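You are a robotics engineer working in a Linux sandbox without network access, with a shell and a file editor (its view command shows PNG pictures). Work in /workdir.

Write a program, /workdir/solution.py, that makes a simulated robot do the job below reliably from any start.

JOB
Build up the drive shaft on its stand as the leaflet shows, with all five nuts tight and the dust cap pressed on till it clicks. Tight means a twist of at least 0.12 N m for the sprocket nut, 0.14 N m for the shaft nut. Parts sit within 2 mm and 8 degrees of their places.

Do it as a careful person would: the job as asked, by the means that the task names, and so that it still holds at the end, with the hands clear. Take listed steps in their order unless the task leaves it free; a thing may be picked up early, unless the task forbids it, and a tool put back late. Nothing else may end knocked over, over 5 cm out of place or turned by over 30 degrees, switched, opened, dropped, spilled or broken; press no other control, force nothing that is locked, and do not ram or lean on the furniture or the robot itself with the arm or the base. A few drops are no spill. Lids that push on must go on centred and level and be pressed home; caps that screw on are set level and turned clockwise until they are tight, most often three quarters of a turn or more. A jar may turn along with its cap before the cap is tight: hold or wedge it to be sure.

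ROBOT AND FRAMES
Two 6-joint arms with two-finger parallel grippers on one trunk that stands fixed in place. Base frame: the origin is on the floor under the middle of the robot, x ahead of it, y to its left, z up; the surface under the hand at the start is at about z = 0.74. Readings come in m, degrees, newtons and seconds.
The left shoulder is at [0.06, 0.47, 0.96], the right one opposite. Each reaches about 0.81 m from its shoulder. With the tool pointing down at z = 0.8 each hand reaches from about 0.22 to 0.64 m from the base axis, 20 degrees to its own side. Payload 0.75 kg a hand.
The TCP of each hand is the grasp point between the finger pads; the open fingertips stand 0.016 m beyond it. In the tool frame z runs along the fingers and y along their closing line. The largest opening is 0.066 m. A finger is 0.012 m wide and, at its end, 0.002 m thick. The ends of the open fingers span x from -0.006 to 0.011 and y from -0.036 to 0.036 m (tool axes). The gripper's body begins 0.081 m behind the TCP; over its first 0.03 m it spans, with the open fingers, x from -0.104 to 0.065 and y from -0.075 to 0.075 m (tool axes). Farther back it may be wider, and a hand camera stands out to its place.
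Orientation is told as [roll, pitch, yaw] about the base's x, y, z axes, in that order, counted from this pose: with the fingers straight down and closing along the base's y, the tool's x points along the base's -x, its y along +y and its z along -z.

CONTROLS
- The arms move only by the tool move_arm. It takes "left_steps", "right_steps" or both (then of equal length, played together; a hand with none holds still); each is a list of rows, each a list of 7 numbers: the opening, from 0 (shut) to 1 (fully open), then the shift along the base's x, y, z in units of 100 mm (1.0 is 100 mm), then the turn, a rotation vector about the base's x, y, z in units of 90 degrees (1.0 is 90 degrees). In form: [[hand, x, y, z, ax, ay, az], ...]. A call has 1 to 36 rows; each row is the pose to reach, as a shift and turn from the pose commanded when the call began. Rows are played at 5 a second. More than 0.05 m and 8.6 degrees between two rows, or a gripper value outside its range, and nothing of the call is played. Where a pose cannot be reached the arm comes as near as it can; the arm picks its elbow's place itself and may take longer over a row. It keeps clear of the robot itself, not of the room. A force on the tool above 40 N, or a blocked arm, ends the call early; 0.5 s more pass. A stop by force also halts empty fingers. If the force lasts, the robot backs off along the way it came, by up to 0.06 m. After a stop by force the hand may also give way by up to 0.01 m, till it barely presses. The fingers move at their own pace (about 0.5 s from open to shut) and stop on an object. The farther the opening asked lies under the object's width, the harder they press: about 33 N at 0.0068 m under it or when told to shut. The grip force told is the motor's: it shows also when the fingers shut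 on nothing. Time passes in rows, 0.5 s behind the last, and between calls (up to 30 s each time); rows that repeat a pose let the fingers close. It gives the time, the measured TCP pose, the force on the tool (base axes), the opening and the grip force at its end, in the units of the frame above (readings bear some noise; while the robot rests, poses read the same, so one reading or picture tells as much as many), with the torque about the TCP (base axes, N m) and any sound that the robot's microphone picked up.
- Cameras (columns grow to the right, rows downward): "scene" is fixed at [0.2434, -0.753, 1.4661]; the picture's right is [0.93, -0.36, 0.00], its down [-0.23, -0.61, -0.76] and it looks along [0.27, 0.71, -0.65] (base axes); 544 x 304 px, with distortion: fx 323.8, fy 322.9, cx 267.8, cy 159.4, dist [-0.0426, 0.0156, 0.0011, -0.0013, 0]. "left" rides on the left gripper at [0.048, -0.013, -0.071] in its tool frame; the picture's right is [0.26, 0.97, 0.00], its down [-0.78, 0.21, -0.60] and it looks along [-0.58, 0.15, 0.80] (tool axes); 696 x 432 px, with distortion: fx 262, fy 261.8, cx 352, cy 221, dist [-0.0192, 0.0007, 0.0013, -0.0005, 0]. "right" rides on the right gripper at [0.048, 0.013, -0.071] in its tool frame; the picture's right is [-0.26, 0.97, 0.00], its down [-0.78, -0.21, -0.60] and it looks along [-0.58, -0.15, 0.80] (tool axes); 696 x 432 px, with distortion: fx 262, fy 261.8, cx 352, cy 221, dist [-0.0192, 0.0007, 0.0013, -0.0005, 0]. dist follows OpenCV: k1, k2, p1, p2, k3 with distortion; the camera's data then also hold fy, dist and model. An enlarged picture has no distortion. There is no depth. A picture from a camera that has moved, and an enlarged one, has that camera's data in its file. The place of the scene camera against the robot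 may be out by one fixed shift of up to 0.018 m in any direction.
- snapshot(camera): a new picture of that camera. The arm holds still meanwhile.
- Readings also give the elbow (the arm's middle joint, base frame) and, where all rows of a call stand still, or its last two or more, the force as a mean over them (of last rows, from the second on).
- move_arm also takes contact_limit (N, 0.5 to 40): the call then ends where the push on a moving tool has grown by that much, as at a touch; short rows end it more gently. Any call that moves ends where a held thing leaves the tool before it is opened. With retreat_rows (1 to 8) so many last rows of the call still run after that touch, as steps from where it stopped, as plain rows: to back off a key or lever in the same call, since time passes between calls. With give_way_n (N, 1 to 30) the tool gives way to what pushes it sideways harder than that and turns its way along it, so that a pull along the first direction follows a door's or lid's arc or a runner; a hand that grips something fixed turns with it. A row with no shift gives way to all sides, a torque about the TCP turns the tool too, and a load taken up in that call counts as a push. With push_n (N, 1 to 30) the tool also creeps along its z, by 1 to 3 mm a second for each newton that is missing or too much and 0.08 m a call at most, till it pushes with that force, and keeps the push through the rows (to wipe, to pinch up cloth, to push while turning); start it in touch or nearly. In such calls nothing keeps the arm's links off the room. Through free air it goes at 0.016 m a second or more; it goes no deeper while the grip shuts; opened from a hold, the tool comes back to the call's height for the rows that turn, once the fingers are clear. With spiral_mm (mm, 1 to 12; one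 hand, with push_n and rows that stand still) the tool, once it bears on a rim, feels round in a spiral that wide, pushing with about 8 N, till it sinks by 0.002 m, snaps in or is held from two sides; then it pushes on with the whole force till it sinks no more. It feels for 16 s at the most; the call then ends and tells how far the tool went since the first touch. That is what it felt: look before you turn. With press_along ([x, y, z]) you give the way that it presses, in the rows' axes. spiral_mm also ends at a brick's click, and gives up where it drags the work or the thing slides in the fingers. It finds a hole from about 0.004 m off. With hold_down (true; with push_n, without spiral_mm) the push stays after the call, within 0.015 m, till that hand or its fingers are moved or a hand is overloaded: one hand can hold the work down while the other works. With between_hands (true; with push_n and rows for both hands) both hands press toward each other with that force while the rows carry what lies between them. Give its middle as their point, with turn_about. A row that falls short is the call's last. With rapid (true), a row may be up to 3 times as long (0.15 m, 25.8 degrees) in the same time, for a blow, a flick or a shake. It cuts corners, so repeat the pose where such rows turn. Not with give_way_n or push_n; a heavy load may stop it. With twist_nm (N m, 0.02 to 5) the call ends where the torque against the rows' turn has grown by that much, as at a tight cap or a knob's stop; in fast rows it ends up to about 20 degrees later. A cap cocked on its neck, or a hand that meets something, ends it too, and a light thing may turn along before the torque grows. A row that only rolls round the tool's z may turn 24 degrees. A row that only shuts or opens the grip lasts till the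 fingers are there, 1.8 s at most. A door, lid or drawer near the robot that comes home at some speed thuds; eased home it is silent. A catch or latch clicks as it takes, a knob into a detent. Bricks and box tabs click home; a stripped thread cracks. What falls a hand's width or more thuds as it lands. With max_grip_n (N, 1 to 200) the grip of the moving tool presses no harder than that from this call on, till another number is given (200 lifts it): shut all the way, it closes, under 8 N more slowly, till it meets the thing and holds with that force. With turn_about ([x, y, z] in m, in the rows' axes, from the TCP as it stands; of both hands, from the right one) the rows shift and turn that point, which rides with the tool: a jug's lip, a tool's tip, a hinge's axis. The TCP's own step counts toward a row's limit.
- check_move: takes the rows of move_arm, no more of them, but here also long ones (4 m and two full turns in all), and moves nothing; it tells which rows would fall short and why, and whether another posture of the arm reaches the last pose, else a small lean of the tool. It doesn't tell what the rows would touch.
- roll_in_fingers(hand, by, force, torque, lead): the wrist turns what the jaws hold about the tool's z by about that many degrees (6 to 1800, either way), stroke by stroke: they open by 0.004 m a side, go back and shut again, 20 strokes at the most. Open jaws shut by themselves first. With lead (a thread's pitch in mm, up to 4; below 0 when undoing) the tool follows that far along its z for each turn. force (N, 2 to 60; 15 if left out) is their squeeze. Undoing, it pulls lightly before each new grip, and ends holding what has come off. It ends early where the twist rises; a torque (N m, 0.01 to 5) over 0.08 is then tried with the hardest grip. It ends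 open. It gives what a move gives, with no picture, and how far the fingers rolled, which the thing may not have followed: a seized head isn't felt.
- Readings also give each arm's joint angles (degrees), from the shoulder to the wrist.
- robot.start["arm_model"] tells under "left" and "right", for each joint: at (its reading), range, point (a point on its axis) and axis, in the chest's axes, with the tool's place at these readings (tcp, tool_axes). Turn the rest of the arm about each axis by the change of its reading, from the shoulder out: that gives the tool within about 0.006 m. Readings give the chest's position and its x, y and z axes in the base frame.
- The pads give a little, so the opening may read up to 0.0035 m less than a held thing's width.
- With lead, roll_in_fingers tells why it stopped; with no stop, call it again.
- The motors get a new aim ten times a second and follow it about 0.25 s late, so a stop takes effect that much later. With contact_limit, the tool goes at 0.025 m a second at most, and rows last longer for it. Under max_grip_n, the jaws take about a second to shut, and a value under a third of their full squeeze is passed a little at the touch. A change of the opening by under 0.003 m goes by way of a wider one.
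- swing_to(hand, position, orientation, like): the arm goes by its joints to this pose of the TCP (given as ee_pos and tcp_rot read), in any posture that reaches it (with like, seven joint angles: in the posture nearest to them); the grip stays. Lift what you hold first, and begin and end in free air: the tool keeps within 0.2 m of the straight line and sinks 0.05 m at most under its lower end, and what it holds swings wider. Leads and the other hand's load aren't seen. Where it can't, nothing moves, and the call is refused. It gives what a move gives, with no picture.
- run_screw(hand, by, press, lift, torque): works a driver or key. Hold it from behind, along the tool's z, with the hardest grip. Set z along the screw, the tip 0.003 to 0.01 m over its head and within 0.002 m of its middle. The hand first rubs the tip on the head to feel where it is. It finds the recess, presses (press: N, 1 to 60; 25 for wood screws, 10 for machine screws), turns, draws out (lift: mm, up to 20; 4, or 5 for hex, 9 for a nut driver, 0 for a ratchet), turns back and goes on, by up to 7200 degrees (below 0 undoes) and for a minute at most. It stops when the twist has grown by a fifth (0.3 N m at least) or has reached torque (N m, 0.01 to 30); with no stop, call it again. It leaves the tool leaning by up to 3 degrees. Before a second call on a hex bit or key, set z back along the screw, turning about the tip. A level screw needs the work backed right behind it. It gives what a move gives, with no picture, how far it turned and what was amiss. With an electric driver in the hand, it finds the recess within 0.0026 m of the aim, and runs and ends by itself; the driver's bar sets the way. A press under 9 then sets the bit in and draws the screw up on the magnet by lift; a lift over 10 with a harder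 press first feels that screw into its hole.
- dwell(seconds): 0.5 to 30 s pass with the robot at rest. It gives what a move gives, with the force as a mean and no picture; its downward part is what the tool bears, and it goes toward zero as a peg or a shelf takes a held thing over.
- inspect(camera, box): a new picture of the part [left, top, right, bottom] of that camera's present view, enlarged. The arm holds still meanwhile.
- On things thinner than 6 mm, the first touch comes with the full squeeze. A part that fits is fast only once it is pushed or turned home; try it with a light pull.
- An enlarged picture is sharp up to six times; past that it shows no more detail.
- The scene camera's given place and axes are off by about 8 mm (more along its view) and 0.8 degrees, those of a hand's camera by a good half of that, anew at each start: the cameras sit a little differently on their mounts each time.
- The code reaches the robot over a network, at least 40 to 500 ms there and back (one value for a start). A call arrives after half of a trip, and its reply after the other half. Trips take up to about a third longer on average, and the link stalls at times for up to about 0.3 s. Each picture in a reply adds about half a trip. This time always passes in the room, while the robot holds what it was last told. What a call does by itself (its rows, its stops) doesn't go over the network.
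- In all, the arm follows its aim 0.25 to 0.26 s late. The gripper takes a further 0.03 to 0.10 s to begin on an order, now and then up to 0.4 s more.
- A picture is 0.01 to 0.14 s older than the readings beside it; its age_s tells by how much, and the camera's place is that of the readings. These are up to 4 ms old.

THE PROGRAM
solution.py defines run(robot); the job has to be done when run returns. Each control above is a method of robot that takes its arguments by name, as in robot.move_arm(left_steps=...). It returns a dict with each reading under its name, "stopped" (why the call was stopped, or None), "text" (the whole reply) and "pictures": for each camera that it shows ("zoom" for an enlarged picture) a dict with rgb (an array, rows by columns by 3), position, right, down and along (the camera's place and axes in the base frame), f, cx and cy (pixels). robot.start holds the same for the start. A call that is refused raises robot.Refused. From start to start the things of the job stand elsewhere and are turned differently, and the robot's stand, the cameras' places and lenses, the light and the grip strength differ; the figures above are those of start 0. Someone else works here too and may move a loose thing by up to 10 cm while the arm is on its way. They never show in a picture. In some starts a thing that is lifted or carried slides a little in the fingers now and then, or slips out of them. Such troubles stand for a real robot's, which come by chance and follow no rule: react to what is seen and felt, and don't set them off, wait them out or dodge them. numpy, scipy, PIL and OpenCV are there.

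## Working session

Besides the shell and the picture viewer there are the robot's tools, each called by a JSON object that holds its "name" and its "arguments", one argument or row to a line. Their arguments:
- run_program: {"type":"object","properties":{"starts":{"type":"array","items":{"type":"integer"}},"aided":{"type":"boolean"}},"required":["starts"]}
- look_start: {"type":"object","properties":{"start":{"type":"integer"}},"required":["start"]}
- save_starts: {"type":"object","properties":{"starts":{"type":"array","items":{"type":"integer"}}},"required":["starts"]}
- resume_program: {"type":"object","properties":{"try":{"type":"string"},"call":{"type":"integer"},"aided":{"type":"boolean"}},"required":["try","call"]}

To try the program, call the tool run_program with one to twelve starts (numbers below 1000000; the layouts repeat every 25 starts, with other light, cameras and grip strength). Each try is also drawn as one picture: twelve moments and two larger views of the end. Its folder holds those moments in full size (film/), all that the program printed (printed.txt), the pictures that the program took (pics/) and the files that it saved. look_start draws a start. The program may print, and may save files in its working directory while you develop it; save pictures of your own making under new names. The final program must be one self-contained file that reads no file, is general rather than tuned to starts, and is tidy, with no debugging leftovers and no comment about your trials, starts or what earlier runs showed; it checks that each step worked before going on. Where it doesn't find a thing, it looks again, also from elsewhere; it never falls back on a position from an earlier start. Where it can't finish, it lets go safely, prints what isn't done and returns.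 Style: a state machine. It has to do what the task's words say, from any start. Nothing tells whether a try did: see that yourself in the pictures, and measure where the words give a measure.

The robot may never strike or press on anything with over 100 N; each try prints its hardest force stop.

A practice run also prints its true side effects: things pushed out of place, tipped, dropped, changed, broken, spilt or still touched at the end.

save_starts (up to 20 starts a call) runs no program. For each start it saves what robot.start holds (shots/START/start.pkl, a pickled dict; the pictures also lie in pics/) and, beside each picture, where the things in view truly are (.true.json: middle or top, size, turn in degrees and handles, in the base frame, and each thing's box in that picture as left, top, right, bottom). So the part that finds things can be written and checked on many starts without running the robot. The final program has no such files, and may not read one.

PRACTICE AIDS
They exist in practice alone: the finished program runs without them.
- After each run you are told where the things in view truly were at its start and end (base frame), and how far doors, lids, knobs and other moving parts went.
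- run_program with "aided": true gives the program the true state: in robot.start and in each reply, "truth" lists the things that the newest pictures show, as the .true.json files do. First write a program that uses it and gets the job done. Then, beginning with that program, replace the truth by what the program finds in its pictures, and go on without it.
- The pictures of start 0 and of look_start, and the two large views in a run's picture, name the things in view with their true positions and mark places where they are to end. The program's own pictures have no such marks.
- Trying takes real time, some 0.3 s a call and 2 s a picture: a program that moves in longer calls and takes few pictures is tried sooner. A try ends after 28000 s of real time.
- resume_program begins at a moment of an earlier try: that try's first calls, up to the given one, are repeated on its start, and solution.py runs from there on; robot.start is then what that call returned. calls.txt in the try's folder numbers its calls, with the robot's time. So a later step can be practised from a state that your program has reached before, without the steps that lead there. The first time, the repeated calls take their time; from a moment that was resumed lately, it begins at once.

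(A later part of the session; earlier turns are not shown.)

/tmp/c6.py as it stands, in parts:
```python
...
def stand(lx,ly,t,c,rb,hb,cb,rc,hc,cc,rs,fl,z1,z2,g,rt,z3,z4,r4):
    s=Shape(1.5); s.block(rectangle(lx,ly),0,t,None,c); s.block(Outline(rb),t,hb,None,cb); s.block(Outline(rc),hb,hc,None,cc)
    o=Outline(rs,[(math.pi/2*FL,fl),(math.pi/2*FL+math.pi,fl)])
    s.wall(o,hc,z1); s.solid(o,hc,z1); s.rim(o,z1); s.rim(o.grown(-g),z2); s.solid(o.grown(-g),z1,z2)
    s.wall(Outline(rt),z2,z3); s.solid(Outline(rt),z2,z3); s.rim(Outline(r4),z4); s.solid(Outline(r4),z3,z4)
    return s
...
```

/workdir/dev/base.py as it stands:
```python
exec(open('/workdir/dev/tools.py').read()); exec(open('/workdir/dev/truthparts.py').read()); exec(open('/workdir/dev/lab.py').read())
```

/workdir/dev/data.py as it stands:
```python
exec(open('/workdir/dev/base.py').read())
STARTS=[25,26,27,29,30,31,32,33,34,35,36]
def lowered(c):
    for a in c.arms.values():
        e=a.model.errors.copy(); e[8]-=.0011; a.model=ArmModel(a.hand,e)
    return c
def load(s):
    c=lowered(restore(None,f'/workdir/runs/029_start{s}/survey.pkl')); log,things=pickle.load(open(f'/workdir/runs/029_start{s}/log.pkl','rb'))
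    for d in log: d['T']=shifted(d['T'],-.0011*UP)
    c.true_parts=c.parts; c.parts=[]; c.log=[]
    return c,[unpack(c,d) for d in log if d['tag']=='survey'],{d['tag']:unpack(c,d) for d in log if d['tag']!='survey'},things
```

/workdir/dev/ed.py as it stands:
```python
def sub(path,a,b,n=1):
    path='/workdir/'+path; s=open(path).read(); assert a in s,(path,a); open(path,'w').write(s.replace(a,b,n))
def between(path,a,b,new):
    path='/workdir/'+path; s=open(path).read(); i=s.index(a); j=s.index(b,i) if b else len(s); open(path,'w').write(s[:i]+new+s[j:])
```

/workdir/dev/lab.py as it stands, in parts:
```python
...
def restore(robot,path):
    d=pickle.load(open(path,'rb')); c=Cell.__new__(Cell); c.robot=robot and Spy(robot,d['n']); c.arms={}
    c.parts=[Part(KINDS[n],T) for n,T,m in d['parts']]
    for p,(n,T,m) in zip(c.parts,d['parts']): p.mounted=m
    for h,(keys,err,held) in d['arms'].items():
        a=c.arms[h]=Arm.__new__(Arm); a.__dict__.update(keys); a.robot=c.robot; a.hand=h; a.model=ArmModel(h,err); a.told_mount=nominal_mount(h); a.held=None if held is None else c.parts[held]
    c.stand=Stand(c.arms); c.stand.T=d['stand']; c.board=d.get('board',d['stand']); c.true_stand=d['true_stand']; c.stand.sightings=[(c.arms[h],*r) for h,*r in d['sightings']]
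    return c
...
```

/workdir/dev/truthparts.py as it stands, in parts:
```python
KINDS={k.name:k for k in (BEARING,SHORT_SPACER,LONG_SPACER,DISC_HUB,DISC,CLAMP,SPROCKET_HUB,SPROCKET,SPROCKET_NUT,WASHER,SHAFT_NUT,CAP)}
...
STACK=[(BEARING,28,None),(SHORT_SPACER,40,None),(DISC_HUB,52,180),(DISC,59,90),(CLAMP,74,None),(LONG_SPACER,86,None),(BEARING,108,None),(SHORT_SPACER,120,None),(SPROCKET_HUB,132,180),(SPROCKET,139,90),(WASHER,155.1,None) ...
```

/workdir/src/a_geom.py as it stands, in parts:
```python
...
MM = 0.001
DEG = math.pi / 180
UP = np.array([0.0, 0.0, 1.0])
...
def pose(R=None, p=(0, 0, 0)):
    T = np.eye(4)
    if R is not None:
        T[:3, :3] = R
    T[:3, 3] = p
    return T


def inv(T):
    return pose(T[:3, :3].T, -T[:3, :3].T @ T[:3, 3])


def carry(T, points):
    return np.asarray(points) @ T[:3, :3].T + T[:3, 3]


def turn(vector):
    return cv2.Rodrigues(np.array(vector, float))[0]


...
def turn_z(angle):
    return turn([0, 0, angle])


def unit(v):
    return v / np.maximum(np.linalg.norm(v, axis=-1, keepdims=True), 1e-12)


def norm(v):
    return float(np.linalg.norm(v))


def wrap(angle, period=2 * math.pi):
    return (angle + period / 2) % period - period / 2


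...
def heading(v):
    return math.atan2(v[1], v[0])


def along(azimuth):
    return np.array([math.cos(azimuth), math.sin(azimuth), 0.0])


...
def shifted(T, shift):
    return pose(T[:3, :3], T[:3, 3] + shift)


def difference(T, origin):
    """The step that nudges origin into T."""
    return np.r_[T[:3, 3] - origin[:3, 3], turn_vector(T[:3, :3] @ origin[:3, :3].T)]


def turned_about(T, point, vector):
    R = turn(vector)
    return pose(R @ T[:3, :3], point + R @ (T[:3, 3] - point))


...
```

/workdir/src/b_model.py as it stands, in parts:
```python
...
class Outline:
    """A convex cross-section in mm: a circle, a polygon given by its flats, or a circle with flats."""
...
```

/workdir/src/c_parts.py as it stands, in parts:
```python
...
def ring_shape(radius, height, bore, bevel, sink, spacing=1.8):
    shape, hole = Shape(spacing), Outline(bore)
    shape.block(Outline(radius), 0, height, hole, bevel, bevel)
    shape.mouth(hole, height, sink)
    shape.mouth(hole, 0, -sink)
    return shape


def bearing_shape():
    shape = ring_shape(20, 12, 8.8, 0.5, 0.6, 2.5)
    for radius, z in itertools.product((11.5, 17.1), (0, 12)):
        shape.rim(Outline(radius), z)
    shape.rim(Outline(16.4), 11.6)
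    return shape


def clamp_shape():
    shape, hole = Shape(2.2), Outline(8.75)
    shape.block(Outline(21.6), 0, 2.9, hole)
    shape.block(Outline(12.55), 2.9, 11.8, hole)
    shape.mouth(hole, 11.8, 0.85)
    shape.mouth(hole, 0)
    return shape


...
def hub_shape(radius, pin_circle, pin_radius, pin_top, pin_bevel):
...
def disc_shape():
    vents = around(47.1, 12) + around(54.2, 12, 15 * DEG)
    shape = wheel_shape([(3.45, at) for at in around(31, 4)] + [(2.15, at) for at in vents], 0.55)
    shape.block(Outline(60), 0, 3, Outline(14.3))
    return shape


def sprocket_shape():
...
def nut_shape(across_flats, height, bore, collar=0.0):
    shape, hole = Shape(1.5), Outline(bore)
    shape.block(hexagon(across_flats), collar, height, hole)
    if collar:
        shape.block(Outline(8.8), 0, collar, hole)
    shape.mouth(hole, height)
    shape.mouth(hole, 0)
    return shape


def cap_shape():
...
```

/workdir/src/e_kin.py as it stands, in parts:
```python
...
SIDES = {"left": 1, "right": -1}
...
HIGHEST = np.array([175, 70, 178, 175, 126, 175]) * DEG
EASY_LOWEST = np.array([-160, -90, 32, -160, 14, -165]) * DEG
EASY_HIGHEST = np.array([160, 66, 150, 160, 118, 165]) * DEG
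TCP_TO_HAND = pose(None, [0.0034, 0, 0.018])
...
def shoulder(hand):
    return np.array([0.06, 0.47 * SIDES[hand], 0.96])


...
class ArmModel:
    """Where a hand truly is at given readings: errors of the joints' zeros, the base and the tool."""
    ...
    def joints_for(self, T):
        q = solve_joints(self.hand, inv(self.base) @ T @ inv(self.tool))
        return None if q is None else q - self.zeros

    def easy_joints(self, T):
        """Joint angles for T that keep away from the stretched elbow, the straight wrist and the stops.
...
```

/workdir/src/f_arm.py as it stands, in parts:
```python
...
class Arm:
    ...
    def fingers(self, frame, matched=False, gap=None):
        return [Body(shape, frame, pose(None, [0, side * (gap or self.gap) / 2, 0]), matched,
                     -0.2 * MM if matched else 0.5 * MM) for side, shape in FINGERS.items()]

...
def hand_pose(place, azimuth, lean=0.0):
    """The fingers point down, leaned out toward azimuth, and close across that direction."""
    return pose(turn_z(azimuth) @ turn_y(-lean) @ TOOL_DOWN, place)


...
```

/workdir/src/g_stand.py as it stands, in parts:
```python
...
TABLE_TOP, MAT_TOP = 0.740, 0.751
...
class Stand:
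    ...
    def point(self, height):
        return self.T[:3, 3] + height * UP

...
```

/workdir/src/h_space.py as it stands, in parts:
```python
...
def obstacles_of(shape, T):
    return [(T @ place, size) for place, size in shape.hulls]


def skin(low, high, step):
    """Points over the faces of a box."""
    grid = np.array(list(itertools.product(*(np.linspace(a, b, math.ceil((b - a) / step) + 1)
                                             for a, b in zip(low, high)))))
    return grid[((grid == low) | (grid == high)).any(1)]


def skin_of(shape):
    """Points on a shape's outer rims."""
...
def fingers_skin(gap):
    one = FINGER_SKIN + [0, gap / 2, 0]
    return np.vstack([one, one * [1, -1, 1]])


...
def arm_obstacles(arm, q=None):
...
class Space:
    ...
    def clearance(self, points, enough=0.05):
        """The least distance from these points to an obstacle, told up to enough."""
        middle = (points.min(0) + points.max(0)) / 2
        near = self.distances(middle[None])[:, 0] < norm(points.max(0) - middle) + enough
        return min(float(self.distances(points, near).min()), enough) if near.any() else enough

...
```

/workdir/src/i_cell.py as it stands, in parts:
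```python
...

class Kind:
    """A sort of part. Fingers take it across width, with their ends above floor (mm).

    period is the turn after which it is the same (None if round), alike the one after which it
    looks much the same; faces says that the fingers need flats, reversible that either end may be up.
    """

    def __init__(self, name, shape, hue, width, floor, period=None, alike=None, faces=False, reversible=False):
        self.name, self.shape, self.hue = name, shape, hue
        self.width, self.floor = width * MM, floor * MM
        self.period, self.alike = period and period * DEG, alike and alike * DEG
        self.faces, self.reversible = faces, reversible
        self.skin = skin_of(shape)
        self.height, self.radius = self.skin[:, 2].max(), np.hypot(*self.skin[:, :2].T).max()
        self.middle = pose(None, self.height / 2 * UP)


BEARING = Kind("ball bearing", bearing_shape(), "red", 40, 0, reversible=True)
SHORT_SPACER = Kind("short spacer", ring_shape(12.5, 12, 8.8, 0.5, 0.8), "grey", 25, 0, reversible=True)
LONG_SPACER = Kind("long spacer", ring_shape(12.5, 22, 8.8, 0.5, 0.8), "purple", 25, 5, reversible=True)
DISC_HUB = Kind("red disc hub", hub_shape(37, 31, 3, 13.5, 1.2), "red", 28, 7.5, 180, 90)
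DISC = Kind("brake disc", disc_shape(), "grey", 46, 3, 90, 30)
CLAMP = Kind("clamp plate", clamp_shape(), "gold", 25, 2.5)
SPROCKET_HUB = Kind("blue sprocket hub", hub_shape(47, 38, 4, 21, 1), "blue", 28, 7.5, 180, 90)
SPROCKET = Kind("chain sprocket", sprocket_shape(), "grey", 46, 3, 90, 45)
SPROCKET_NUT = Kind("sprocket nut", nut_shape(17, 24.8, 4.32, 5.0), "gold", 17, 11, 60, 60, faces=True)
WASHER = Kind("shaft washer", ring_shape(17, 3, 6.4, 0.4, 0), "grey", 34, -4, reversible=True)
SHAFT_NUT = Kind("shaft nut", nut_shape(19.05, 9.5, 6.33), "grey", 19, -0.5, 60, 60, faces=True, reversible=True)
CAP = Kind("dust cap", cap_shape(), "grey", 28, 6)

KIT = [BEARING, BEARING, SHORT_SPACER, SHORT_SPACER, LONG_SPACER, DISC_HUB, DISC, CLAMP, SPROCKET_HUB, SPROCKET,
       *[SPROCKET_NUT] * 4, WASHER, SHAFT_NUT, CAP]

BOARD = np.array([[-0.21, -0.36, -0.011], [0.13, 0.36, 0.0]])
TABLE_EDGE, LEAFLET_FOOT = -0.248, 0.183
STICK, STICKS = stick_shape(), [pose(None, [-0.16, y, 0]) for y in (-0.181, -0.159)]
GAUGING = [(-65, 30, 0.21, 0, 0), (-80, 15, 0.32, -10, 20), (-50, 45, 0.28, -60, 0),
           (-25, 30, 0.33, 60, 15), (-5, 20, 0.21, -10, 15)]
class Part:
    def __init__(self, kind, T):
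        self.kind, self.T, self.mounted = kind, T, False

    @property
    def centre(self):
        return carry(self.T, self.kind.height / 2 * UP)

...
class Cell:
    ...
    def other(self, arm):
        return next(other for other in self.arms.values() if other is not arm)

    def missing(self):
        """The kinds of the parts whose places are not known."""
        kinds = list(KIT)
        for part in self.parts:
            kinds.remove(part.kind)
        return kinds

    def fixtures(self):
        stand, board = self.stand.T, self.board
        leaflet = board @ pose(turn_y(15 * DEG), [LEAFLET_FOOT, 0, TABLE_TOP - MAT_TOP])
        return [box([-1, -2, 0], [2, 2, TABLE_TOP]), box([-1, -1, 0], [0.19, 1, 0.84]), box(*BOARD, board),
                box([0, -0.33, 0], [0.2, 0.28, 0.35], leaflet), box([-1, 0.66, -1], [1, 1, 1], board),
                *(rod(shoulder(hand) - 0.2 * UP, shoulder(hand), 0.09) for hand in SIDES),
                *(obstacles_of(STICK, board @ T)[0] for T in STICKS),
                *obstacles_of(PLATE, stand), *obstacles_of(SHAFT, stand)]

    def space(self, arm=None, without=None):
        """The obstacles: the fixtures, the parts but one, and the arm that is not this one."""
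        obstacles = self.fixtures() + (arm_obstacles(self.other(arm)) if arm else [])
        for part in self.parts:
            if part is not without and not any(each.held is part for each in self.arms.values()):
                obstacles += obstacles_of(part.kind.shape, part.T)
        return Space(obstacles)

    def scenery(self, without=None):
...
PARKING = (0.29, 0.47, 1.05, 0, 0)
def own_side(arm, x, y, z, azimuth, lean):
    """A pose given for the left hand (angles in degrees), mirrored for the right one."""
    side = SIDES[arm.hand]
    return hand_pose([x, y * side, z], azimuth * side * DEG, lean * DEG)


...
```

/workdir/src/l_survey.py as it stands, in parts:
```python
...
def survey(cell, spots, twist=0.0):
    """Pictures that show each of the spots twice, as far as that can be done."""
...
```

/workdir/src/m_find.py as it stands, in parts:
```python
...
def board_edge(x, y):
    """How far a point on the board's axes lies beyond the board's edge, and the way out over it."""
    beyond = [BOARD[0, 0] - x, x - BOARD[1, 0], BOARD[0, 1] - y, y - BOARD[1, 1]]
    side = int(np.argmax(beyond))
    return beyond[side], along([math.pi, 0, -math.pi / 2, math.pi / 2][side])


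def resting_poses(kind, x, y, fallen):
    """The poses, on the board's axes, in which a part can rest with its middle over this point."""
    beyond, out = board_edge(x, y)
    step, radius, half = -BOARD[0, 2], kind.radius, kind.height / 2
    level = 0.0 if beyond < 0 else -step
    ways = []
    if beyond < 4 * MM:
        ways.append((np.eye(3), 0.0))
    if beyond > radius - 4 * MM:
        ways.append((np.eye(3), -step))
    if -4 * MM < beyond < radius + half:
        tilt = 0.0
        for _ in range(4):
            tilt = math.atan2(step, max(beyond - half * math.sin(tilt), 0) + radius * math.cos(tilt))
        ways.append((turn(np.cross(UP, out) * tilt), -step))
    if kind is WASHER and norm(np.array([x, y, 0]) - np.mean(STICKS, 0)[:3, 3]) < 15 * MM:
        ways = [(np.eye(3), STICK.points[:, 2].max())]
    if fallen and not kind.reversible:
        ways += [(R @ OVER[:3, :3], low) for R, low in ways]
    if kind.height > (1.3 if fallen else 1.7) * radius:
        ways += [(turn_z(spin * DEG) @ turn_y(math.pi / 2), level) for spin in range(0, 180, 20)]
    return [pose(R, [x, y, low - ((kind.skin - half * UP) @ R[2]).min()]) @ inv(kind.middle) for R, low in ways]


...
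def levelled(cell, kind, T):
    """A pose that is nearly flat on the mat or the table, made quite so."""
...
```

```bash
cd /workdir; cat > /tmp/e1.py <<'EOF'
exec(open('/workdir/dev/ed.py').read())
f='src/c_parts.py'
sub(f,'Outline(8.75)','Outline(8.8)'); sub(f,'Outline(21.6), 0, 2.9','Outline(21.72), 0, 2.9'); sub(f,'Outline(12.55), 2.9','Outline(12.62), 2.9')
f='src/e_kin.py'
sub(f,'[-160, -90, 32, -160, 14, -165]','[-160, -90, 24, -160, 14, -170]'); sub(f,'[160, 66, 150, 160, 118, 165]','[160, 66, 150, 160, 118, 170]')
f='src/i_cell.py'
between(f,'class Kind:','BOARD = ','''class Kind:
    """A sort of part. Fingers take it across width, with their ends above floor or by one of the lifts higher (mm).

    period is the turn after which it is the same (None if round), alike the one after which it
    looks much the same; reversible says that either end may be up.
    """

    def __init__(self, name, shape, hue, width, floor, lifts=(0, 2), period=None, alike=None, reversible=False):
        self.name, self.shape, self.hue, self.reversible = name, shape, hue, reversible
        self.width, self.floor, self.lifts = width * MM, floor * MM, np.array(lifts) * MM
        self.period, self.alike = period and period * DEG, period and (alike or period) * DEG
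        self.skin = skin_of(shape)
        self.height, self.radius = self.skin[:, 2].max(), np.hypot(*self.skin[:, :2].T).max()
        self.middle = pose(None, self.height / 2 * UP)
        self.hexagonal, self.tall = period == 60, self.height > 1.3 * self.radius

    def width_at(self, azimuth):
        """Its width between fingers that close across this direction."""
        if not self.hexagonal:
            return self.width
        return self.width * math.cos(wrap(azimuth, self.period)) / math.cos(30 * DEG)


BEARING = Kind("ball bearing", bearing_shape(), "red", 40, 0, reversible=True)
SHORT_SPACER = Kind("short spacer", ring_shape(12.5, 12, 8.8, 0.5, 0.8), "grey", 25, 0, reversible=True)
LONG_SPACER = Kind("long spacer", ring_shape(12.5, 22, 8.8, 0.5, 0.8), "purple", 25, 5, (0, 5), reversible=True)
DISC_HUB = Kind("red disc hub", hub_shape(37, 31, 3, 13.5, 1.2), "red", 28, 7.5, period=180, alike=90)
DISC = Kind("brake disc", disc_shape(), "grey", 46, 3, period=90, alike=30)
CLAMP = Kind("clamp plate", clamp_shape(), "gold", 25.2, 2.5)
SPROCKET_HUB = Kind("blue sprocket hub", hub_shape(47, 38, 4, 21, 1), "blue", 28, 7.5, period=180, alike=90)
SPROCKET = Kind("chain sprocket", sprocket_shape(), "grey", 46, 3, period=90, alike=45)
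SPROCKET_NUT = Kind("sprocket nut", nut_shape(17, 24.8, 4.32, 5.0), "gold", 17, 10, (0, 3, 6), period=60)
WASHER = Kind("shaft washer", ring_shape(17, 3, 6.4, 0.4, 0), "grey", 34, -4, (0,), reversible=True)
SHAFT_NUT = Kind("shaft nut", nut_shape(19.05, 9.5, 6.33), "grey", 19, 0, period=60, reversible=True)
CAP = Kind("dust cap", cap_shape(), "grey", 28, 6, (0, 4))

''')
sub(f,'BOARD = np.array','''# The leaflet's steps: the part, the height at which it ends (mm) and, for a sprocket nut, the direction of its stud
LEAFLET = [(BEARING, 28), (SHORT_SPACER, 40), (DISC_HUB, 52), (DISC, 59), (CLAMP, 74), (LONG_SPACER, 86),
           (BEARING, 108), (SHORT_SPACER, 120), (SPROCKET_HUB, 132), (SPROCKET, 139),
           *((SPROCKET_NUT, 142, stud) for stud in (0, 180, 90, 270)), (WASHER, 154), (SHAFT_NUT, 157), (CAP, 158.3)]

BOARD = np.array''')
sub(f,'kinds = list(KIT)','kinds = [step[0] for step in LEAFLET]')
sub(f,'self.kind, self.T, self.mounted = kind, T, False','self.kind, self.T, self.mounted = kind, T, False\n        self.shunned = []')
sub(f,'''    def space(self, arm=None, without=None):
        """The obstacles: the fixtures, the parts but one, and the arm that is not this one."""
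        obstacles = self.fixtures() + (arm_obstacles(self.other(arm)) if arm else [])
        for part in self.parts:
            if part is not without and not any(each.held is part for each in self.arms.values()):
                obstacles += obstacles_of(part.kind.shape, part.T)
        return Space(obstacles)
''','''    def at_rest(self, without=None):
        return [part for part in self.parts
                if part is not without and not any(arm.held is part for arm in self.arms.values())]

    def space(self, arm=None, without=None):
        """The obstacles: the fixtures, the parts but one, and the arm that is not this one."""
        obstacles = self.fixtures() + (arm_obstacles(self.other(arm)) if arm else [])
        return Space(obstacles + [each for part in self.at_rest(without) for each in obstacles_of(part.kind.shape, part.T)])
''')
sub(f,'''for part in self.parts
                         if part is not without and not any(each.held is part for each in self.arms.values())]''','''for part in self.at_rest(without)]''')
EOF
python3 /tmp/e1.py
cat > src/j_plan.py <<'EOF'


# ----------------------------------------------------------------------------
# Choosing how to take a part and how to put it in its place
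# ----------------------------------------------------------------------------

SHAFT_TIP, STUD_TOP, STUD_CIRCLE = 175.1 * MM, 153 * MM, 38 * MM
THREADS = {SPROCKET_NUT: 1.25 * MM, SHAFT_NUT: 1.75 * MM}
TURNS, FIRST_TURN = 6.0, 40 * DEG
APPROACH, HOVER = 35 * MM, 20 * MM
DETOUR = 2.0
OVER = pose(turn([math.pi, 0, 0]))


def grip_pose(floor, azimuth, lean):
    """The hand's pose in a part's frame: the pads lie along the part's wall and end just above floor."""
    sine = math.sin(lean)
    T = hand_pose([0, 0, 0], azimuth, lean) @ pose(None, [-2.2 * MM * sine, 0, 3 * MM * sine ** 8])
    return shifted(T, (floor + 1.3 * MM + 5 * MM * abs(sine) - T[2, 3]) * UP)


def drawn_back(T, by=APPROACH):
    """The hand raised within the plane between its fingers."""
    return shifted(T, by * unit(UP - T[:3, 1] * T[2, 1]))


def withdrawn(T, by=APPROACH):
    return shifted(T, by * unit(UP - 2 * T[:3, 2]))


def turned_over(kind, T):
    return T @ shifted(OVER, kind.height * UP)


def strain(q):
    """How awkward a posture is: a stretched elbow, a straight wrist or joints near their stops."""
    return (max(0, 58 * DEG - q[2]) / (20 * DEG)) ** 2 + (max(0, 35 * DEG - q[4]) / (15 * DEG)) ** 2 \
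        + (q[3] / (135 * DEG)) ** 4 + (q[5] / (155 * DEG)) ** 4


def strain_along(arm, poses):
    """The worst strain over poses that the arm passes in one go; infinite if it cannot."""
    joints = []
    for T in poses:
        joints.append(arm.model.easy_joints(T))
        if joints[-1] is None or np.abs(joints[-1] - joints[max(len(joints) - 2, 0)]).max() > 50 * DEG:
            return math.inf
    return max(strain(q) for q in joints)


def crowding(space, arm, T, gaps):
    """A cost for how near the hand at T comes to things; infinite if it comes too near."""
    tips = space.clearance(carry(T, np.vstack([fingers_skin(gap) for gap in gaps])), 4 * MM)
    q = arm.model.joints_for(T) if tips > 0.7 * MM else None
    rest = 0 if q is None else space.room(arm, q, gaps[0], enough=20 * MM)[1]
    if rest < 4 * MM:
        return math.inf
    return 0.6 * (1 - rest / (20 * MM)) + 1.5 * max(0, 1 - rest / (9 * MM)) + 2 * max(0, 1 - tips / (1.25 * MM))


def cheapest(options, cost_of, patience):
    """The best of the options (bound, item), whose true cost is bound + cost_of(item), as (cost, item)."""
    best = (math.inf, None)
    for bound, item in sorted(options, key=lambda option: option[0])[:patience]:
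        if bound >= best[0]:
            break
        best = min(best, (bound + cost_of(item), item), key=lambda option: option[0])
    return best


class Take:
    """One way to take a part, which is thought to stand at T; spare is the room beside each open finger."""

    def __init__(self, arm, part, T, grip, width, spare):
        self.arm, self.part, self.T, self.grip, self.width = arm, part, T, grip, width
        self.gaps = (width + 2 * spare, width + 5 * MM)
        self.lean = math.atan2(-grip[2, 0], -grip[2, 2])

    def crowding(self, space):
        cost = 0.0
        for by in (0, 8 * MM, 20 * MM, APPROACH):
            if cost < math.inf:
                cost = max(cost, crowding(space, self.arm, drawn_back(self.T @ self.grip, by), self.gaps))
        return cost


def takes(cell, part, leans):
    """The ways to take a part that the arms can reach, with these leans against its axis: (cost, take)."""
    kind, found = part.kind, []
    ends = [T for T in (part.T, turned_over(kind, part.T))[:1 + kind.reversible] if T[2, 2] > -0.4] or [part.T]
    for T, azimuth, lean in itertools.product(ends, np.arange(0, 360, 10) * DEG, np.array(leans) * DEG):
        hand, width = T @ grip_pose(kind.floor, azimuth, lean), kind.width_at(azimuth)
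        if hand[2, 2] > -0.55 or abs(hand[2, 1]) > 0.65:
            continue
        for arm in cell.arms.values():
            cost = strain_along(arm, [hand, drawn_back(hand)])
            if cost < math.inf:
                cost += 2 * hand[2, 1] ** 2 + math.sin(lean) ** 6 + 1.5 * (hand[2, 0] > 0) + 6 * (width / kind.width - 1)
                cost += 2 * sum(norm(difference(hand, other)[3:]) < 16 * DEG for other in part.shunned)
                found += [(cost + lift / (4 * MM) + (spare < 5 * MM),
                           Take(arm, part, T, grip_pose(kind.floor + lift, azimuth, lean), width, spare))
                          for lift in kind.lifts for spare in (5.5 * MM, 3 * MM)]
    return found


class Seat:
    """Where a step of the leaflet puts its part, and the best ways to get it there.

    T is the part's pose when it is let go, final the height at which it ends, entry that of the tip it goes over.
    """

    def __init__(self, cell, kind, height, stud=None):
        self.kind, self.final, self.entry = kind, MAT_TOP + height * MM, MAT_TOP + SHAFT_TIP
        self.T = shifted(cell.stand.T, height * MM * UP)
        hub = cell.mounted({DISC: DISC_HUB, SPROCKET: SPROCKET_HUB, SPROCKET_NUT: SPROCKET_HUB}.get(kind))
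        if hub:
            self.T = self.T @ pose(turn_z(wrap(heading(hub.T[:, 0]) - heading(self.T[:, 0]), math.pi)))
        if stud is not None:
            self.T, self.entry = self.T @ pose(None, STUD_CIRCLE * along(stud * DEG)), MAT_TOP + STUD_TOP
        self.T = shifted(self.T, TURNS * THREADS.get(kind, 0) * UP)
        self.rise = self.entry - self.T[2, 3]
        self.twist = FIRST_TURN * (kind in THREADS)
        self.drops = np.array([0] if kind in THREADS or kind is CAP else [0, 1.5, 3, 4.5, 8, 13, 20, 28]) * MM
        self.space, self.known = cell.space(), {}

    def poses(self, azimuth):
        """The part's possible poses on the seat, for a hand that holds it at this azimuth."""
        if self.kind.period and not self.kind.hexagonal:
            return [self.T @ pose(turn_z(spin)) for spin in np.arange(0, 2 * math.pi - 0.01, self.kind.period)]
        return [pose(turn_z(facing * DEG - azimuth), self.T[:3, 3]) for facing in range(-100, 101, 10)]

    def best(self, arm, grip):
        """The cost of mounting with this grip, the part's pose, and how far above it the part is let go."""
        found = []
        for T in self.poses(heading(grip[:, 1]) - math.pi / 2):
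            hand = T @ grip
            key = (arm.hand, *np.round(hand[:3, :3] * 40).ravel(), round(hand[2, 3] / MM))
            if key not in self.known:
                self.known[key] = self.judge(arm, hand)
            found.append((self.known[key][0], T, self.known[key][1]))
        return min(found, key=lambda option: option[0])

    def judge(self, arm, hand):
        ends = [hand] + [turned_about(hand, self.T[:3, 3], -self.twist * UP)] * bool(self.twist)
        way = [shifted(hand, share * (self.rise + HOVER) * UP) for share in (1, 0.67, 0.33)]
        cost = strain_along(arm, way + ends + [withdrawn(ends[-1], 0.6 * APPROACH)]) + 2.5 * (hand[2, 0] > 0)
        gaps = (self.kind.width + 8 * MM, self.kind.width)
        for drop in self.drops if cost < math.inf else ():
            near = max(crowding(self.space, arm, shifted(T, drop * UP), gaps) for T in ends)
            if near < math.inf and drop < 0.4 * self.rise:
                return cost + near + drop / (10 * MM), drop
        return math.inf, 0.0


def direct_plan(cell, part, seat):
    """The best way to take a part from where it is straight to its seat: (cost, take)."""
    space = cell.space()
    options = [(cost + seat.best(take.arm, take.grip)[0], take) for cost, take in takes(cell, part, range(-50, 51, 5))]
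    return cheapest(options, lambda take: take.crowding(space), 400)


def usable_takes(cell, part, space, count=6):
    """Ways to take a part at all: the best few of each arm that differ in their lean, as (cost, take)."""
    upright = part.T[2, 2] > 0.4 or part.kind.reversible and not part.lying
    options, chosen = takes(cell, part, range(-75, 76, 5) if upright else range(-180, 180, 5)), []
    for arm in cell.arms.values():
        mine = [option for option in options if option[1].arm is arm]
        for _ in range(count):
            cost, take = cheapest(mine, lambda take: take.crowding(space), 1500)
            if take is None:
                break
            chosen.append((cost, take))
            mine = [option for option in mine if abs(option[1].lean - take.lean) > 12 * DEG]
    return sorted(chosen, key=lambda option: option[0])


def free_spots(cell, part, giver, seat):
    """Places on the mat with room for the part, handy for the giving arm and one that reaches the seat."""
    things = [each for each in cell.parts if each is not part and not each.mounted]
    taker = min(SIDES, key=lambda hand: norm(seat.T[:3, 3] - shoulder(hand)))
    spots, chosen, radius = [], [], part.kind.radius
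    for x, y in itertools.product(np.arange(-0.2, 0.06, 0.01), np.arange(-0.32, 0.33, 0.01)):
        spot, beside = carry(cell.board, [x, y, 0]), np.abs(carry(inv(cell.stand.T) @ cell.board, [x, y, 0]))
        room = min([max(beside[0] - 0.06, beside[1] - 0.075)]
                   + [norm((each.centre - spot)[:2]) - each.kind.radius for each in things]) - radius
        if room > 0.012 and board_edge(x, y)[0] < -0.008 - 0.7 * radius:
            reach = [norm((spot - shoulder(hand))[:2]) for hand in (giver.hand, taker)]
            spots.append((sum((abs(each - 0.54) / 0.07) ** 2 for each in reach) + max(0, 0.05 - room) / 0.012, spot))
    for cost, spot in sorted(spots, key=lambda each: each[0]):
        if len(chosen) < 10 and all(norm(spot - other) > 0.035 for _, other in chosen):
            chosen.append((0.25 * cost, spot))
    return chosen


def set_downs(kind, grip, lying):
    """How a part held with this grip can be put down at the origin: cost, its pose when let go, its pose at rest."""
    def grounded(R):
        return pose(R, -R @ kind.middle[:3, 3] * [1, 1, 0] - (kind.skin @ R[2]).min() * UP)

    hinge = unit(grip[:3, 1] * [1, 1, 0])
    rests = [turn(side * math.pi / 2 * hinge) for side in (-1, 1)] if lying else [np.eye(3)]
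    tilts = (0, 10, -10, 16, -16) if kind.tall else (0, 10, -10, 20, -20, 28, -28)
    return [((tilt / 13) ** 2, grounded(turn(tilt * DEG * hinge) @ R), grounded(R)) for R in rests for tilt in tilts]


def stagings(space, take, spot, lying):
    """The best way to put the part down at a spot with this take: (cost, (pose when let go, pose at rest))."""
    options = []
    for cost, loose, rest in set_downs(take.part.kind, take.grip, lying):
        for spin in np.arange(0, 360, 15) * DEG if (loose @ take.grip)[2, 2] < -0.55 else ():
            place = pose(turn_z(spin), spot)
            hand = place @ loose @ take.grip
            options.append((cost + strain_along(take.arm, [hand, drawn_back(hand)]), (place @ loose, place @ rest)))
    for _ in range(3):
        cost, poses = cheapest(options, lambda poses: crowding(space, take.arm, poses[0] @ take.grip, take.gaps), 60)
        if poses is None:
            return
        yield cost, poses
        options = [each for each in options if norm(difference(each[1][1], poses[1])[3:]) > 25 * DEG]


def staged_plan(cell, part, seat, may_lie=True, space=None):
    """A way to put a part down on the mat so that it can go on from there: (cost, take, let go, at rest)."""
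    usable, was, beside = usable_takes(cell, part, space or cell.space()), part.T, cell.space(without=part)
    spots = {arm: free_spots(cell, part, arm, seat) for arm in cell.arms.values()}
    best = (math.inf, None, None, None)
    for lying in (False, True)[:1 + (may_lie and part.kind.tall and was[2, 2] < 0.4)]:
        options = [(cost + more + effort, take, poses) for cost, take in usable for more, spot in spots[take.arm]
                   for effort, poses in stagings(beside, take, spot, lying)]
        tried = []
        for cost, take, (loose, rest) in sorted(options, key=lambda option: option[0]):
            if cost + DETOUR + 1.5 > best[0] or len(tried) >= (5 if best[1] else 24):
                break
            if all(norm(difference(rest, T) * np.r_[[1.0] * 3, [0.03 * (lying or bool(part.kind.period))] * 3]) > 0.01
                   for T in tried):
                tried.append(rest)
                part.T = rest
                onward = direct_plan(cell, part, seat)[0]
                if lying and onward > 6:
                    onward = min(onward, staged_plan(cell, part, seat, False)[0])
                part.T = was
                best = min(best, (cost + DETOUR + onward, take, loose, rest), key=lambda plan: plan[0])
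        if best[0] < 9:
            break
    return best


def plan_step(cell, seat):
    """The take with which to go on, and the poses of its part on the mat if it is to be put down there first."""
    parts = [part for part in cell.parts if part.kind is seat.kind and not part.mounted]
    cost, take = min((direct_plan(cell, part, seat) for part in parts), key=lambda plan: plan[0])
    best = (cost, take, None, None)
    for part in parts:
        if best[0] > (DETOUR + 2.5 if best[2] is None else math.inf) or best[1] is None:
            best = min(best, staged_plan(cell, part, seat), key=lambda plan: plan[0])
    return best


class Strokes:
    """How a hand turns a nut: its pose where a stroke begins, the stroke's span, and the least height it may go to."""

    def __init__(self, arm, kind, axis, azimuth, lean, span, lowest):
        self.arm, self.kind, self.axis, self.span, self.lowest = arm, kind, axis, span, lowest
        self.azimuth, self.lean = azimuth, lean

    def hand(self, turned, height):
        """The hand's pose so far into a stroke, on a nut at this height."""
        nut = pose(None, [*self.axis[:2], max(height, self.lowest)])
        return nut @ grip_pose(self.kind.floor, self.azimuth - turned, self.lean)


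def plan_strokes(cell, nut, final):
    """The easiest strokes that take a nut down to its final height."""
    kind, space, best = nut.kind, cell.space(without=nut), (math.inf, None)
    gaps, step = (kind.width + 12 * MM, kind.width), 5 * DEG
    for arm, lean, lift in itertools.product(cell.arms.values(), np.arange(20, 51, 5) * DEG, [*kind.lifts, kind.lifts[-1] * 1.4]):
        if lift / (4 * MM) > best[0]:
            continue
        first = heading(nut.centre - shoulder(arm.hand)) + 90 * DEG
        whole, costs = Strokes(arm, kind, nut.centre, first, lean, math.pi, final + lift), []
        for turned in np.arange(37) * step:
            low, high = whole.hand(turned, final), whole.hand(turned, nut.T[2, 3])
            cost = strain_along(arm, [low, high])
            costs.append(cost + crowding(space, arm, low, gaps) if cost < math.inf else cost)
        for span, extra in ((120 * DEG, 0.0), (60 * DEG, 1.5)):
            count = round(span / step) + 1
            for k in range(len(costs) - count + 1):
                cost = max(costs[k:k + count]) + extra + lift / (4 * MM) + (lean / (45 * DEG)) ** 4
                if cost < best[0]:
                    best = (cost, Strokes(arm, kind, nut.centre, first - k * step, lean, span, final + lift))
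    return best
EOF
cat > /tmp/e1.py <<'EOF'
exec(open('/workdir/dev/ed.py').read())
f='src/i_cell.py'
sub(f,'''    def fixtures(self):''','''    def mounted(self, kind):
        return next((part for part in self.parts if part.kind is kind and part.mounted), None)

    def fixtures(self):''')
sub('src/m_find.py','if kind.height > (1.3 if fallen else 1.7) * radius:','if kind.tall and (fallen or kind is not CAP):')
sub('dev/truthparts.py','STACK=','#STACK=')
EOF
python3 /tmp/e1.py
cat > dev/t9.py <<'EOF'
exec(open('/workdir/dev/data.py').read())
def found_cell(s):
    c=lowered(restore(None,f'/workdir/runs/029_start{s}/survey.pkl'))
    c.parts=[Part(KINDS[n],levelled(c,KINDS[n],shifted(T,-.0011*UP))) for n,T in pickle.load(open(f'/workdir/dev/found{s}.pkl','rb'))]
    for a in c.arms.values(): a.held=None; a.q=a.joints_for(own_side(a,*PARKING))
    return c
def play(c,verbose=3.5):
  t0=time.time(); ns=0
  for step in LEAFLET:
    t=time.time(); msg=''; k=step[0]; staged=0
    for n in range(4):
      seat=Seat(c,*step); cost,tk,loose,rest=plan_step(c,seat)
      if tk is None: break
      p=tk.part
      if n==0: msg=f'{p.centre[:2]} tilt {math.acos(min(1,p.T[2,2]))/DEG:.0f}'
      if rest is None: break
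      ns+=1; staged=1; msg+=f' staged({cost:.1f},{tk.arm.hand[0]},lean {tk.lean/DEG:.0f},{rest[:2,3].round(2)},tilt {math.acos(min(1,loose[2,2]))/DEG:.0f})'; p.T=rest
    if tk is None or rest is not None:
      p=[p for p in c.parts if p.kind is k and not p.mounted][0]; p0=p.T; msg+=f' FAIL {p.centre} {math.acos(min(1,p.T[2,2]))/DEG:.0f}'; p.T=seat.T; cost=99
    else:
      o=seat.best(tk.arm,tk.grip); H=o[1]@tk.grip; p.T=o[1]
      msg+=f' cost {cost:.1f}/{o[0]:.1f} {tk.arm.hand[0]} lean {tk.lean/DEG:.0f} facing {(heading(H[:,1])-math.pi/2)/DEG:.0f} drop {o[2]*1e3:.0f}'
    p.mounted=True
    if k in THREADS:
      sc,S=plan_strokes(c,p,seat.final); cost=max(cost,sc-1)
      msg+=f' | strokes {sc:.1f} '+(f'{S.arm.hand[0]} lean {S.lean/DEG:.0f} span {S.span/DEG:.0f} lift {(S.lowest-seat.final)*1e3:.0f}' if S else 'FAIL')
      p.T=shifted(p.T,(seat.final-p.T[2,3])*UP)
    if cost>verbose or staged and verbose<9: print(f'  {k.name[:12]:12s}{time.time()-t:4.0f}s',msg,flush=True)
  print('  total',round(time.time()-t0),'s, staged',ns,flush=True)
if __name__=='__main__':
 for s in map(int,sys.argv[1:]):
  c=found_cell(s); print('start',s,c.stand.T[:3,3]); play(c)
EOF
export OMP_NUM_THREADS=1; (timeout 550 python3 dev/t9.py 25 26 > /tmp/p1.txt 2>&1 &) ; timeout 550 python3 dev/t9.py 27 29 > /tmp/p2.txt 2>&1; sleep 5; cat /tmp/p1.txt /tmp/p2.txt
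```

```text
start 25 [0.51 0.02 0.75]
  sprocket nut  16s [ 0.29 -0.25] tilt 0 staged(2.3,r,lean -0,[0.33 0.  ],tilt 0) cost 0.3/0.2 l lean 20 facing -30 drop 0 | strokes 1.5 l lean 35 span 120 lift 3
  total 66 s, staged 1
start 26 [0.5  0.11 0.75]
  short spacer   5s [0.64 0.25] tilt 39 staged(3.9,l,lean 60,[0.55 0.25],tilt 10) cost 0.0/0.0 l lean 15 facing -40 drop 0
start 27 [0.5  0.01 0.75]
  total 54 s, staged 0
start 29 [ 0.5  -0.04  0.75]
  clamp plate    8s [ 0.64 -0.08] tilt 28 staged(5.7,r,lean 60,[ 0.36 -0.02],tilt 10) cost 0.8/0.1 l lean 40 facing -60 drop 0
  total 59 s, staged 1
```

```bash
cd /workdir; export OMP_NUM_THREADS=1; cat /tmp/p1.txt | tail -3; (timeout 560 python3 dev/t9.py 30 31 32 33 > /tmp/p1.txt 2>&1 &) ; timeout 560 python3 dev/t9.py 34 35 36 > /tmp/p2.txt 2>&1; while pgrep -f t9.py >/dev/null; do sleep 3; done; cat /tmp/p1.txt /tmp/p2.txt
```

```text
  short spacer   5s [0.64 0.25] tilt 39 staged(3.9,l,lean 60,[0.55 0.25],tilt 10) cost 0.0/0.0 l lean 15 facing -40 drop 0
  sprocket nut   2s  FAIL [0.65 0.06 0.75] 0 | strokes 1.1 l lean 30 span 120 lift 3
  total 59 s, staged 1
start 30 [0.5  0.01 0.75]
  red disc hub   4s [0.64 0.04] tilt 15 staged(6.8,l,lean 60,[0.51 0.18],tilt 10) cost 0.5/0.2 l lean 40 facing -20 drop 0
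  sprocket nut  12s [ 0.35 -0.37] tilt 0 staged(2.3,r,lean -0,[0.32 0.  ],tilt 0) cost 0.3/0.2 l lean 20 facing -30 drop 0 | strokes 1.5 l lean 35 span 120 lift 3
  sprocket nut   2s  FAIL [ 0.66 -0.07  0.75] 90 | strokes 1.8 r lean 30 span 60 lift 0
  total 52 s, staged 2
start 31 [0.5  0.01 0.75]
  sprocket nut   5s [ 0.31 -0.31] tilt 0 cost 3.6/1.6 r lean 50 facing 40 drop 0 | strokes 1.5 l lean 35 span 120 lift 3
  total 54 s, staged 0
start 32 [0.55 0.06 0.75]
  long spacer    0s [0.71 0.24] tilt 87 cost 3.6/2.7 l lean -50 facing 90 drop 0
  sprocket nut  18s [ 0.35 -0.21] tilt 0 staged(4.0,r,lean 15,[0.36 0.05],tilt 0) cost 1.7/1.3 l lean 40 facing -50 drop 0 | strokes 2.9 l lean 35 span 60 lift 3
  total 58 s, staged 1
start 33 [0.55 0.11 0.75]
  short spacer   5s [0.65 0.14] tilt 0 staged(6.0,l,lean -40,[0.59 0.35],tilt 0) cost 0.0/0.0 l lean 25 facing -40 drop 0
  blue sprocke   4s [ 0.6  -0.05] tilt 0 staged(3.3,r,lean 35,[0.42 0.01],tilt 0) cost 0.0/0.0 l lean 25 facing -20 drop 0
  chain sprock   6s [ 0.56 -0.24] tilt 0 staged(3.7,r,lean 15,[ 0.48 -0.04],tilt 0) cost 0.1/0.0 l lean 35 facing -80 drop 0
  sprocket nut  12s [ 0.41 -0.21] tilt 0 staged(2.6,r,lean 15,[0.36 0.01],tilt 0) cost 0.5/0.2 l lean 40 facing -50 drop 0 | strokes 2.5 l lean 30 span 60 lift 3
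  total 75 s, staged 4
start 34 [0.5  0.01 0.75]
  sprocket nut   4s [ 0.32 -0.36] tilt 0 cost 4.3/2.3 r lean 50 facing 40 drop 0 | strokes 1.4 l lean 35 span 120 lift 3
  total 48 s, staged 0
start 35 [0.5  0.01 0.75]
  total 55 s, staged 0
start 36 [0.51 0.01 0.75]
  red disc hub   4s [0.65 0.07] tilt 15 staged(4.3,l,lean 55,[0.52 0.18],tilt 10) cost 0.6/0.4 l lean 35 facing -20 drop 0
  sprocket nut  31s [ 0.31 -0.23] tilt 0 staged(4.9,r,lean -0,[ 0.34 -0.03],tilt 0) cost 2.8/2.5 l lean 40 facing -50 drop 0 | strokes 3.4 l lean 35 span 60 lift 3
  sprocket nut  18s [ 0.43 -0.27] tilt 0 staged(2.4,r,lean -0,[0.32 0.  ],tilt 0) cost 0.4/0.2 l lean 30 facing -50 drop 0 | strokes 1.7 l lean 40 span 120 lift 3
  total 90 s, staged 3
```

```bash
cd /workdir; cat > /tmp/e1.py <<'EOF'
exec(open('/workdir/dev/ed.py').read())
f='src/j_plan.py'
sub(f,'+ 2.5 * (hand[2, 0] > 0)','+ 4 * (hand[2, 0] > 0)')
sub(f,'def staged_plan(cell, part, seat, may_lie=True, space=None):','def staged_plan(cell, part, seat, may_lie=True):')
sub(f,'usable_takes(cell, part, space or cell.space()), part.T','usable_takes(cell, part, cell.space()), part.T')
between(f,'def plan_step(cell, seat):','class Strokes','''def moving_aside(cell, part):
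    """A plan that puts a part which is needed later on a handy place."""
    return staged_plan(cell, part, Seat(cell, *next(step for step in LEAFLET if step[0] is part.kind)))


def shadowed(cell, part):
    """Whether the finished shaft would keep the hands from a loose part."""
    stack = [each for kind, height, *stud in LEAFLET if not stud
             for each in obstacles_of(kind.shape, shifted(cell.stand.T, height * MM * UP))]
    return norm(part.centre - cell.stand.point(0)) < 0.22 and not any(
        cost < 4 for cost, _ in usable_takes(cell, part, Space(cell.fixtures() + stack), 1))


def plan_step(cell, seat):
    """What to take next: (cost, take, and the part's poses on the mat if it is to be put down there).

    That is mostly the seat's own part; it is another one if that is in the way, or would soon be out of reach.
    """
    loose = [part for part in cell.parts if not part.mounted]
    parts = [part for part in loose if part.kind is seat.kind]
    for part in loose if seat.kind.radius > 30 * MM else ():
        if part not in parts and not part.vetted:
            part.vetted = True
            plan = moving_aside(cell, part) if shadowed(cell, part) else NO_PLAN
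            if plan[1]:
                return plan
    best = (*min((direct_plan(cell, part, seat) for part in parts), key=lambda plan: plan[0]), None, None)
    for part in parts:
        if best[0] > DETOUR + 2.5 and best[2] is None:
            best = min(best, staged_plan(cell, part, seat), key=lambda plan: plan[0])
    for part, other in itertools.product(parts, loose):
        if best[1] is None and other is not part and norm(other.centre - part.centre) < 0.16 \\
                and usable_takes(cell, part, cell.space(without=other), 1):
            best = moving_aside(cell, other)
    return best


''')
sub(f,'best = (math.inf, None, None, None)','best = NO_PLAN')
sub(f,'DETOUR = 2.0\n','DETOUR = 2.0\nNO_PLAN = (math.inf, None, None, None)\n')
sub('src/i_cell.py','self.shunned = []','self.shunned, self.vetted = [], False')
f='dev/t9.py'
sub(f,"for n in range(4):","for n in range(7):")
sub(f,"if n==0: msg=f'{p.centre[:2]} tilt {math.acos(min(1,p.T[2,2]))/DEG:.0f}'","msg+=f' <{p.kind.name[-9:] if p.kind is not k else \"\"}{p.centre[:2]} {math.acos(min(1,p.T[2,2]))/DEG:.0f}>'")
between(f,"if __name__",None,'''def moved(c,x,y):
  S=pose(None,[x,y,MAT_TOP]); D=S@inv(c.stand.T); c.stand.T=c.board=S
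  for p in c.parts: p.T=D@p.T
  for a in c.arms.values(): a.model=ArmModel(a.hand); a.q=a.joints_for(own_side(a,*PARKING))
if __name__=='__main__':
 for arg in sys.argv[1:]:
  s,*at=arg.split(','); c=found_cell(int(s))
  if at: moved(c,*map(float,at))
  print('start',s,c.stand.T[:3,3]); play(c,9 if at else 3.5)
''')
EOF
python3 /tmp/e1.py; export OMP_NUM_THREADS=1; (timeout 560 python3 dev/t9.py 26 25,.55,.011 27,.55,-.039 > /tmp/p1.txt 2>&1 &) ; timeout 560 python3 dev/t9.py 30 32 35,.55,.011  > /tmp/p2.txt 2>&1; while pgrep -f t9.py >/dev/null; do sleep 3; done; cat /tmp/p1.txt /tmp/p2.txt
```

```text
start 26 [0.5  0.11 0.75]
  red disc hub  11s  <ocket nut[0.65 0.06] 0> staged(6.7,l,lean 45,[0.33 0.06],tilt 0) <[0.55 0.26] 0> cost 0.6/0.4 l lean 35 facing 0 drop 0
  short spacer   7s  <[0.64 0.25] 39> staged(3.9,l,lean 60,[0.55 0.25],tilt 10) <[0.55 0.25] 0> cost 0.0/0.0 l lean 15 facing -40 drop 0
  total 87 s, staged 2
start 30 [0.5  0.01 0.75]
  red disc hub   6s  <[0.64 0.04] 15> staged(6.8,l,lean 60,[0.51 0.18],tilt 10) <[0.51 0.18] 0> cost 0.5/0.2 l lean 40 facing -20 drop 0
  sprocket nut  14s  <[ 0.35 -0.37] 0> staged(2.3,r,lean -0,[0.32 0.  ],tilt 0) <[0.32 0.  ] 0> cost 0.3/0.2 l lean 20 facing -30 drop 0 | strokes 1.5 l lean 35 span 120 lift 3
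  sprocket nut   3s  FAIL [ 0.66 -0.07  0.75] 90 | strokes 1.8 r lean 30 span 60 lift 0
  total 66 s, staged 2
start 32 [0.55 0.06 0.75]
  long spacer    6s  <[0.71 0.24] 87> staged(3.6,l,lean -55,[0.42 0.06],tilt 10) <[0.42 0.06] 0> cost 0.4/0.0 l lean 40 facing -70 drop 0
  sprocket nut  20s  <[ 0.35 -0.21] 0> staged(4.0,r,lean 15,[0.36 0.05],tilt 0) <[0.36 0.05] 0> cost 1.7/1.3 l lean 40 facing -50 drop 0 | strokes 2.9 l lean 35 span 60 lift 3
  total 76 s, staged 2
```

```bash
cd /workdir; cat > /tmp/e1.py <<'EOF'
exec(open('/workdir/dev/ed.py').read())
f='src/j_plan.py'
sub(f,'''            part.vetted = True
            plan = moving_aside(cell, part) if shadowed(cell, part) else NO_PLAN
            if plan[1]:
                return plan
''','''            part.vetted = not shadowed(cell, part)
            plan = NO_PLAN if part.vetted else moving_aside(cell, part)
            if plan[1]:
                return plan
''')
sub('dev/t9.py',"print('start',s,c.stand.T[:3,3]);","print('start',s,c.stand.T[:3,3],flush=True);")
EOF
python3 /tmp/e1.py; export OMP_NUM_THREADS=1; (timeout 200 python3 dev/t9.py 30 > /tmp/p1.txt 2>&1 &) ; timeout -s INT 150 python3 dev/t9.py 35,.55,.011  > /tmp/p2.txt 2>&1;  cat /tmp/p1.txt /tmp/p2.txt
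```

```text
start 30 [0.5  0.01 0.75]
  red disc hub   5s  <[0.64 0.04] 15> staged(6.8,l,lean 60,[0.51 0.18],tilt 10) <[0.51 0.18] 0> cost 0.5/0.2 l lean 40 facing -20 drop 0
  sprocket nut  10s  <[ 0.35 -0.37] 0> staged(2.3,r,lean -0,[0.32 0.  ],tilt 0) <[0.32 0.  ] 0> cost 0.3/0.2 l lean 20 facing -30 drop 0 | strokes 1.5 l lean 35 span 120 lift 3
  sprocket nut   2s  FAIL [ 0.66 -0.07  0.75] 90 | strokes 1.8 r lean 30 span 60 lift 0
  total 52 s, staged 2
start 35 [0.55 0.01 0.75]
Traceback (most recent call last):
  File "/workdir/dev/t9.py", line 38, in <module>
    print('start',s,c.stand.T[:3,3],flush=True); play(c,9 if at else 3.5)
                                                 ~~~~^^^^^^^^^^^^^^^^^^^^
  File "/workdir/dev/t9.py", line 12, in play
    seat=Seat(c,*step); cost,tk,loose,rest=plan_step(c,seat)
                                           ~~~~~~~~~^^^^^^^^
  File "/workdir/src/j_plan.py", line 278, in plan_step
    best = min(best, staged_plan(cell, part, seat), key=lambda plan: plan[0])
                     ~~~~~~~~~~~^^^^^^^^^^^^^^^^^^
  File "/workdir/src/j_plan.py", line 239, in staged_plan
    onward = direct_plan(cell, part, seat)[0]
             ~~~~~~~~~~~^^^^^^^^^^^^^^^^^^
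  File "/workdir/src/j_plan.py", line 159, in direct_plan
    options = [(cost + seat.best(take.arm, take.grip)[0], take) for cost, take in takes(cell, part, range(-50, 51, 5))]
                       ~~~~~~~~~^^^^^^^^^^^^^^^^^^^^^
  File "/workdir/src/j_plan.py", line 138, in best
    key = (arm.hand, *np.round(hand[:3, :3] * 40).ravel(), round(hand[2, 3] / MM))
                      ~~~~~~~~^^^^^^^^^^^^^^^^^^^
KeyboardInterrupt
```

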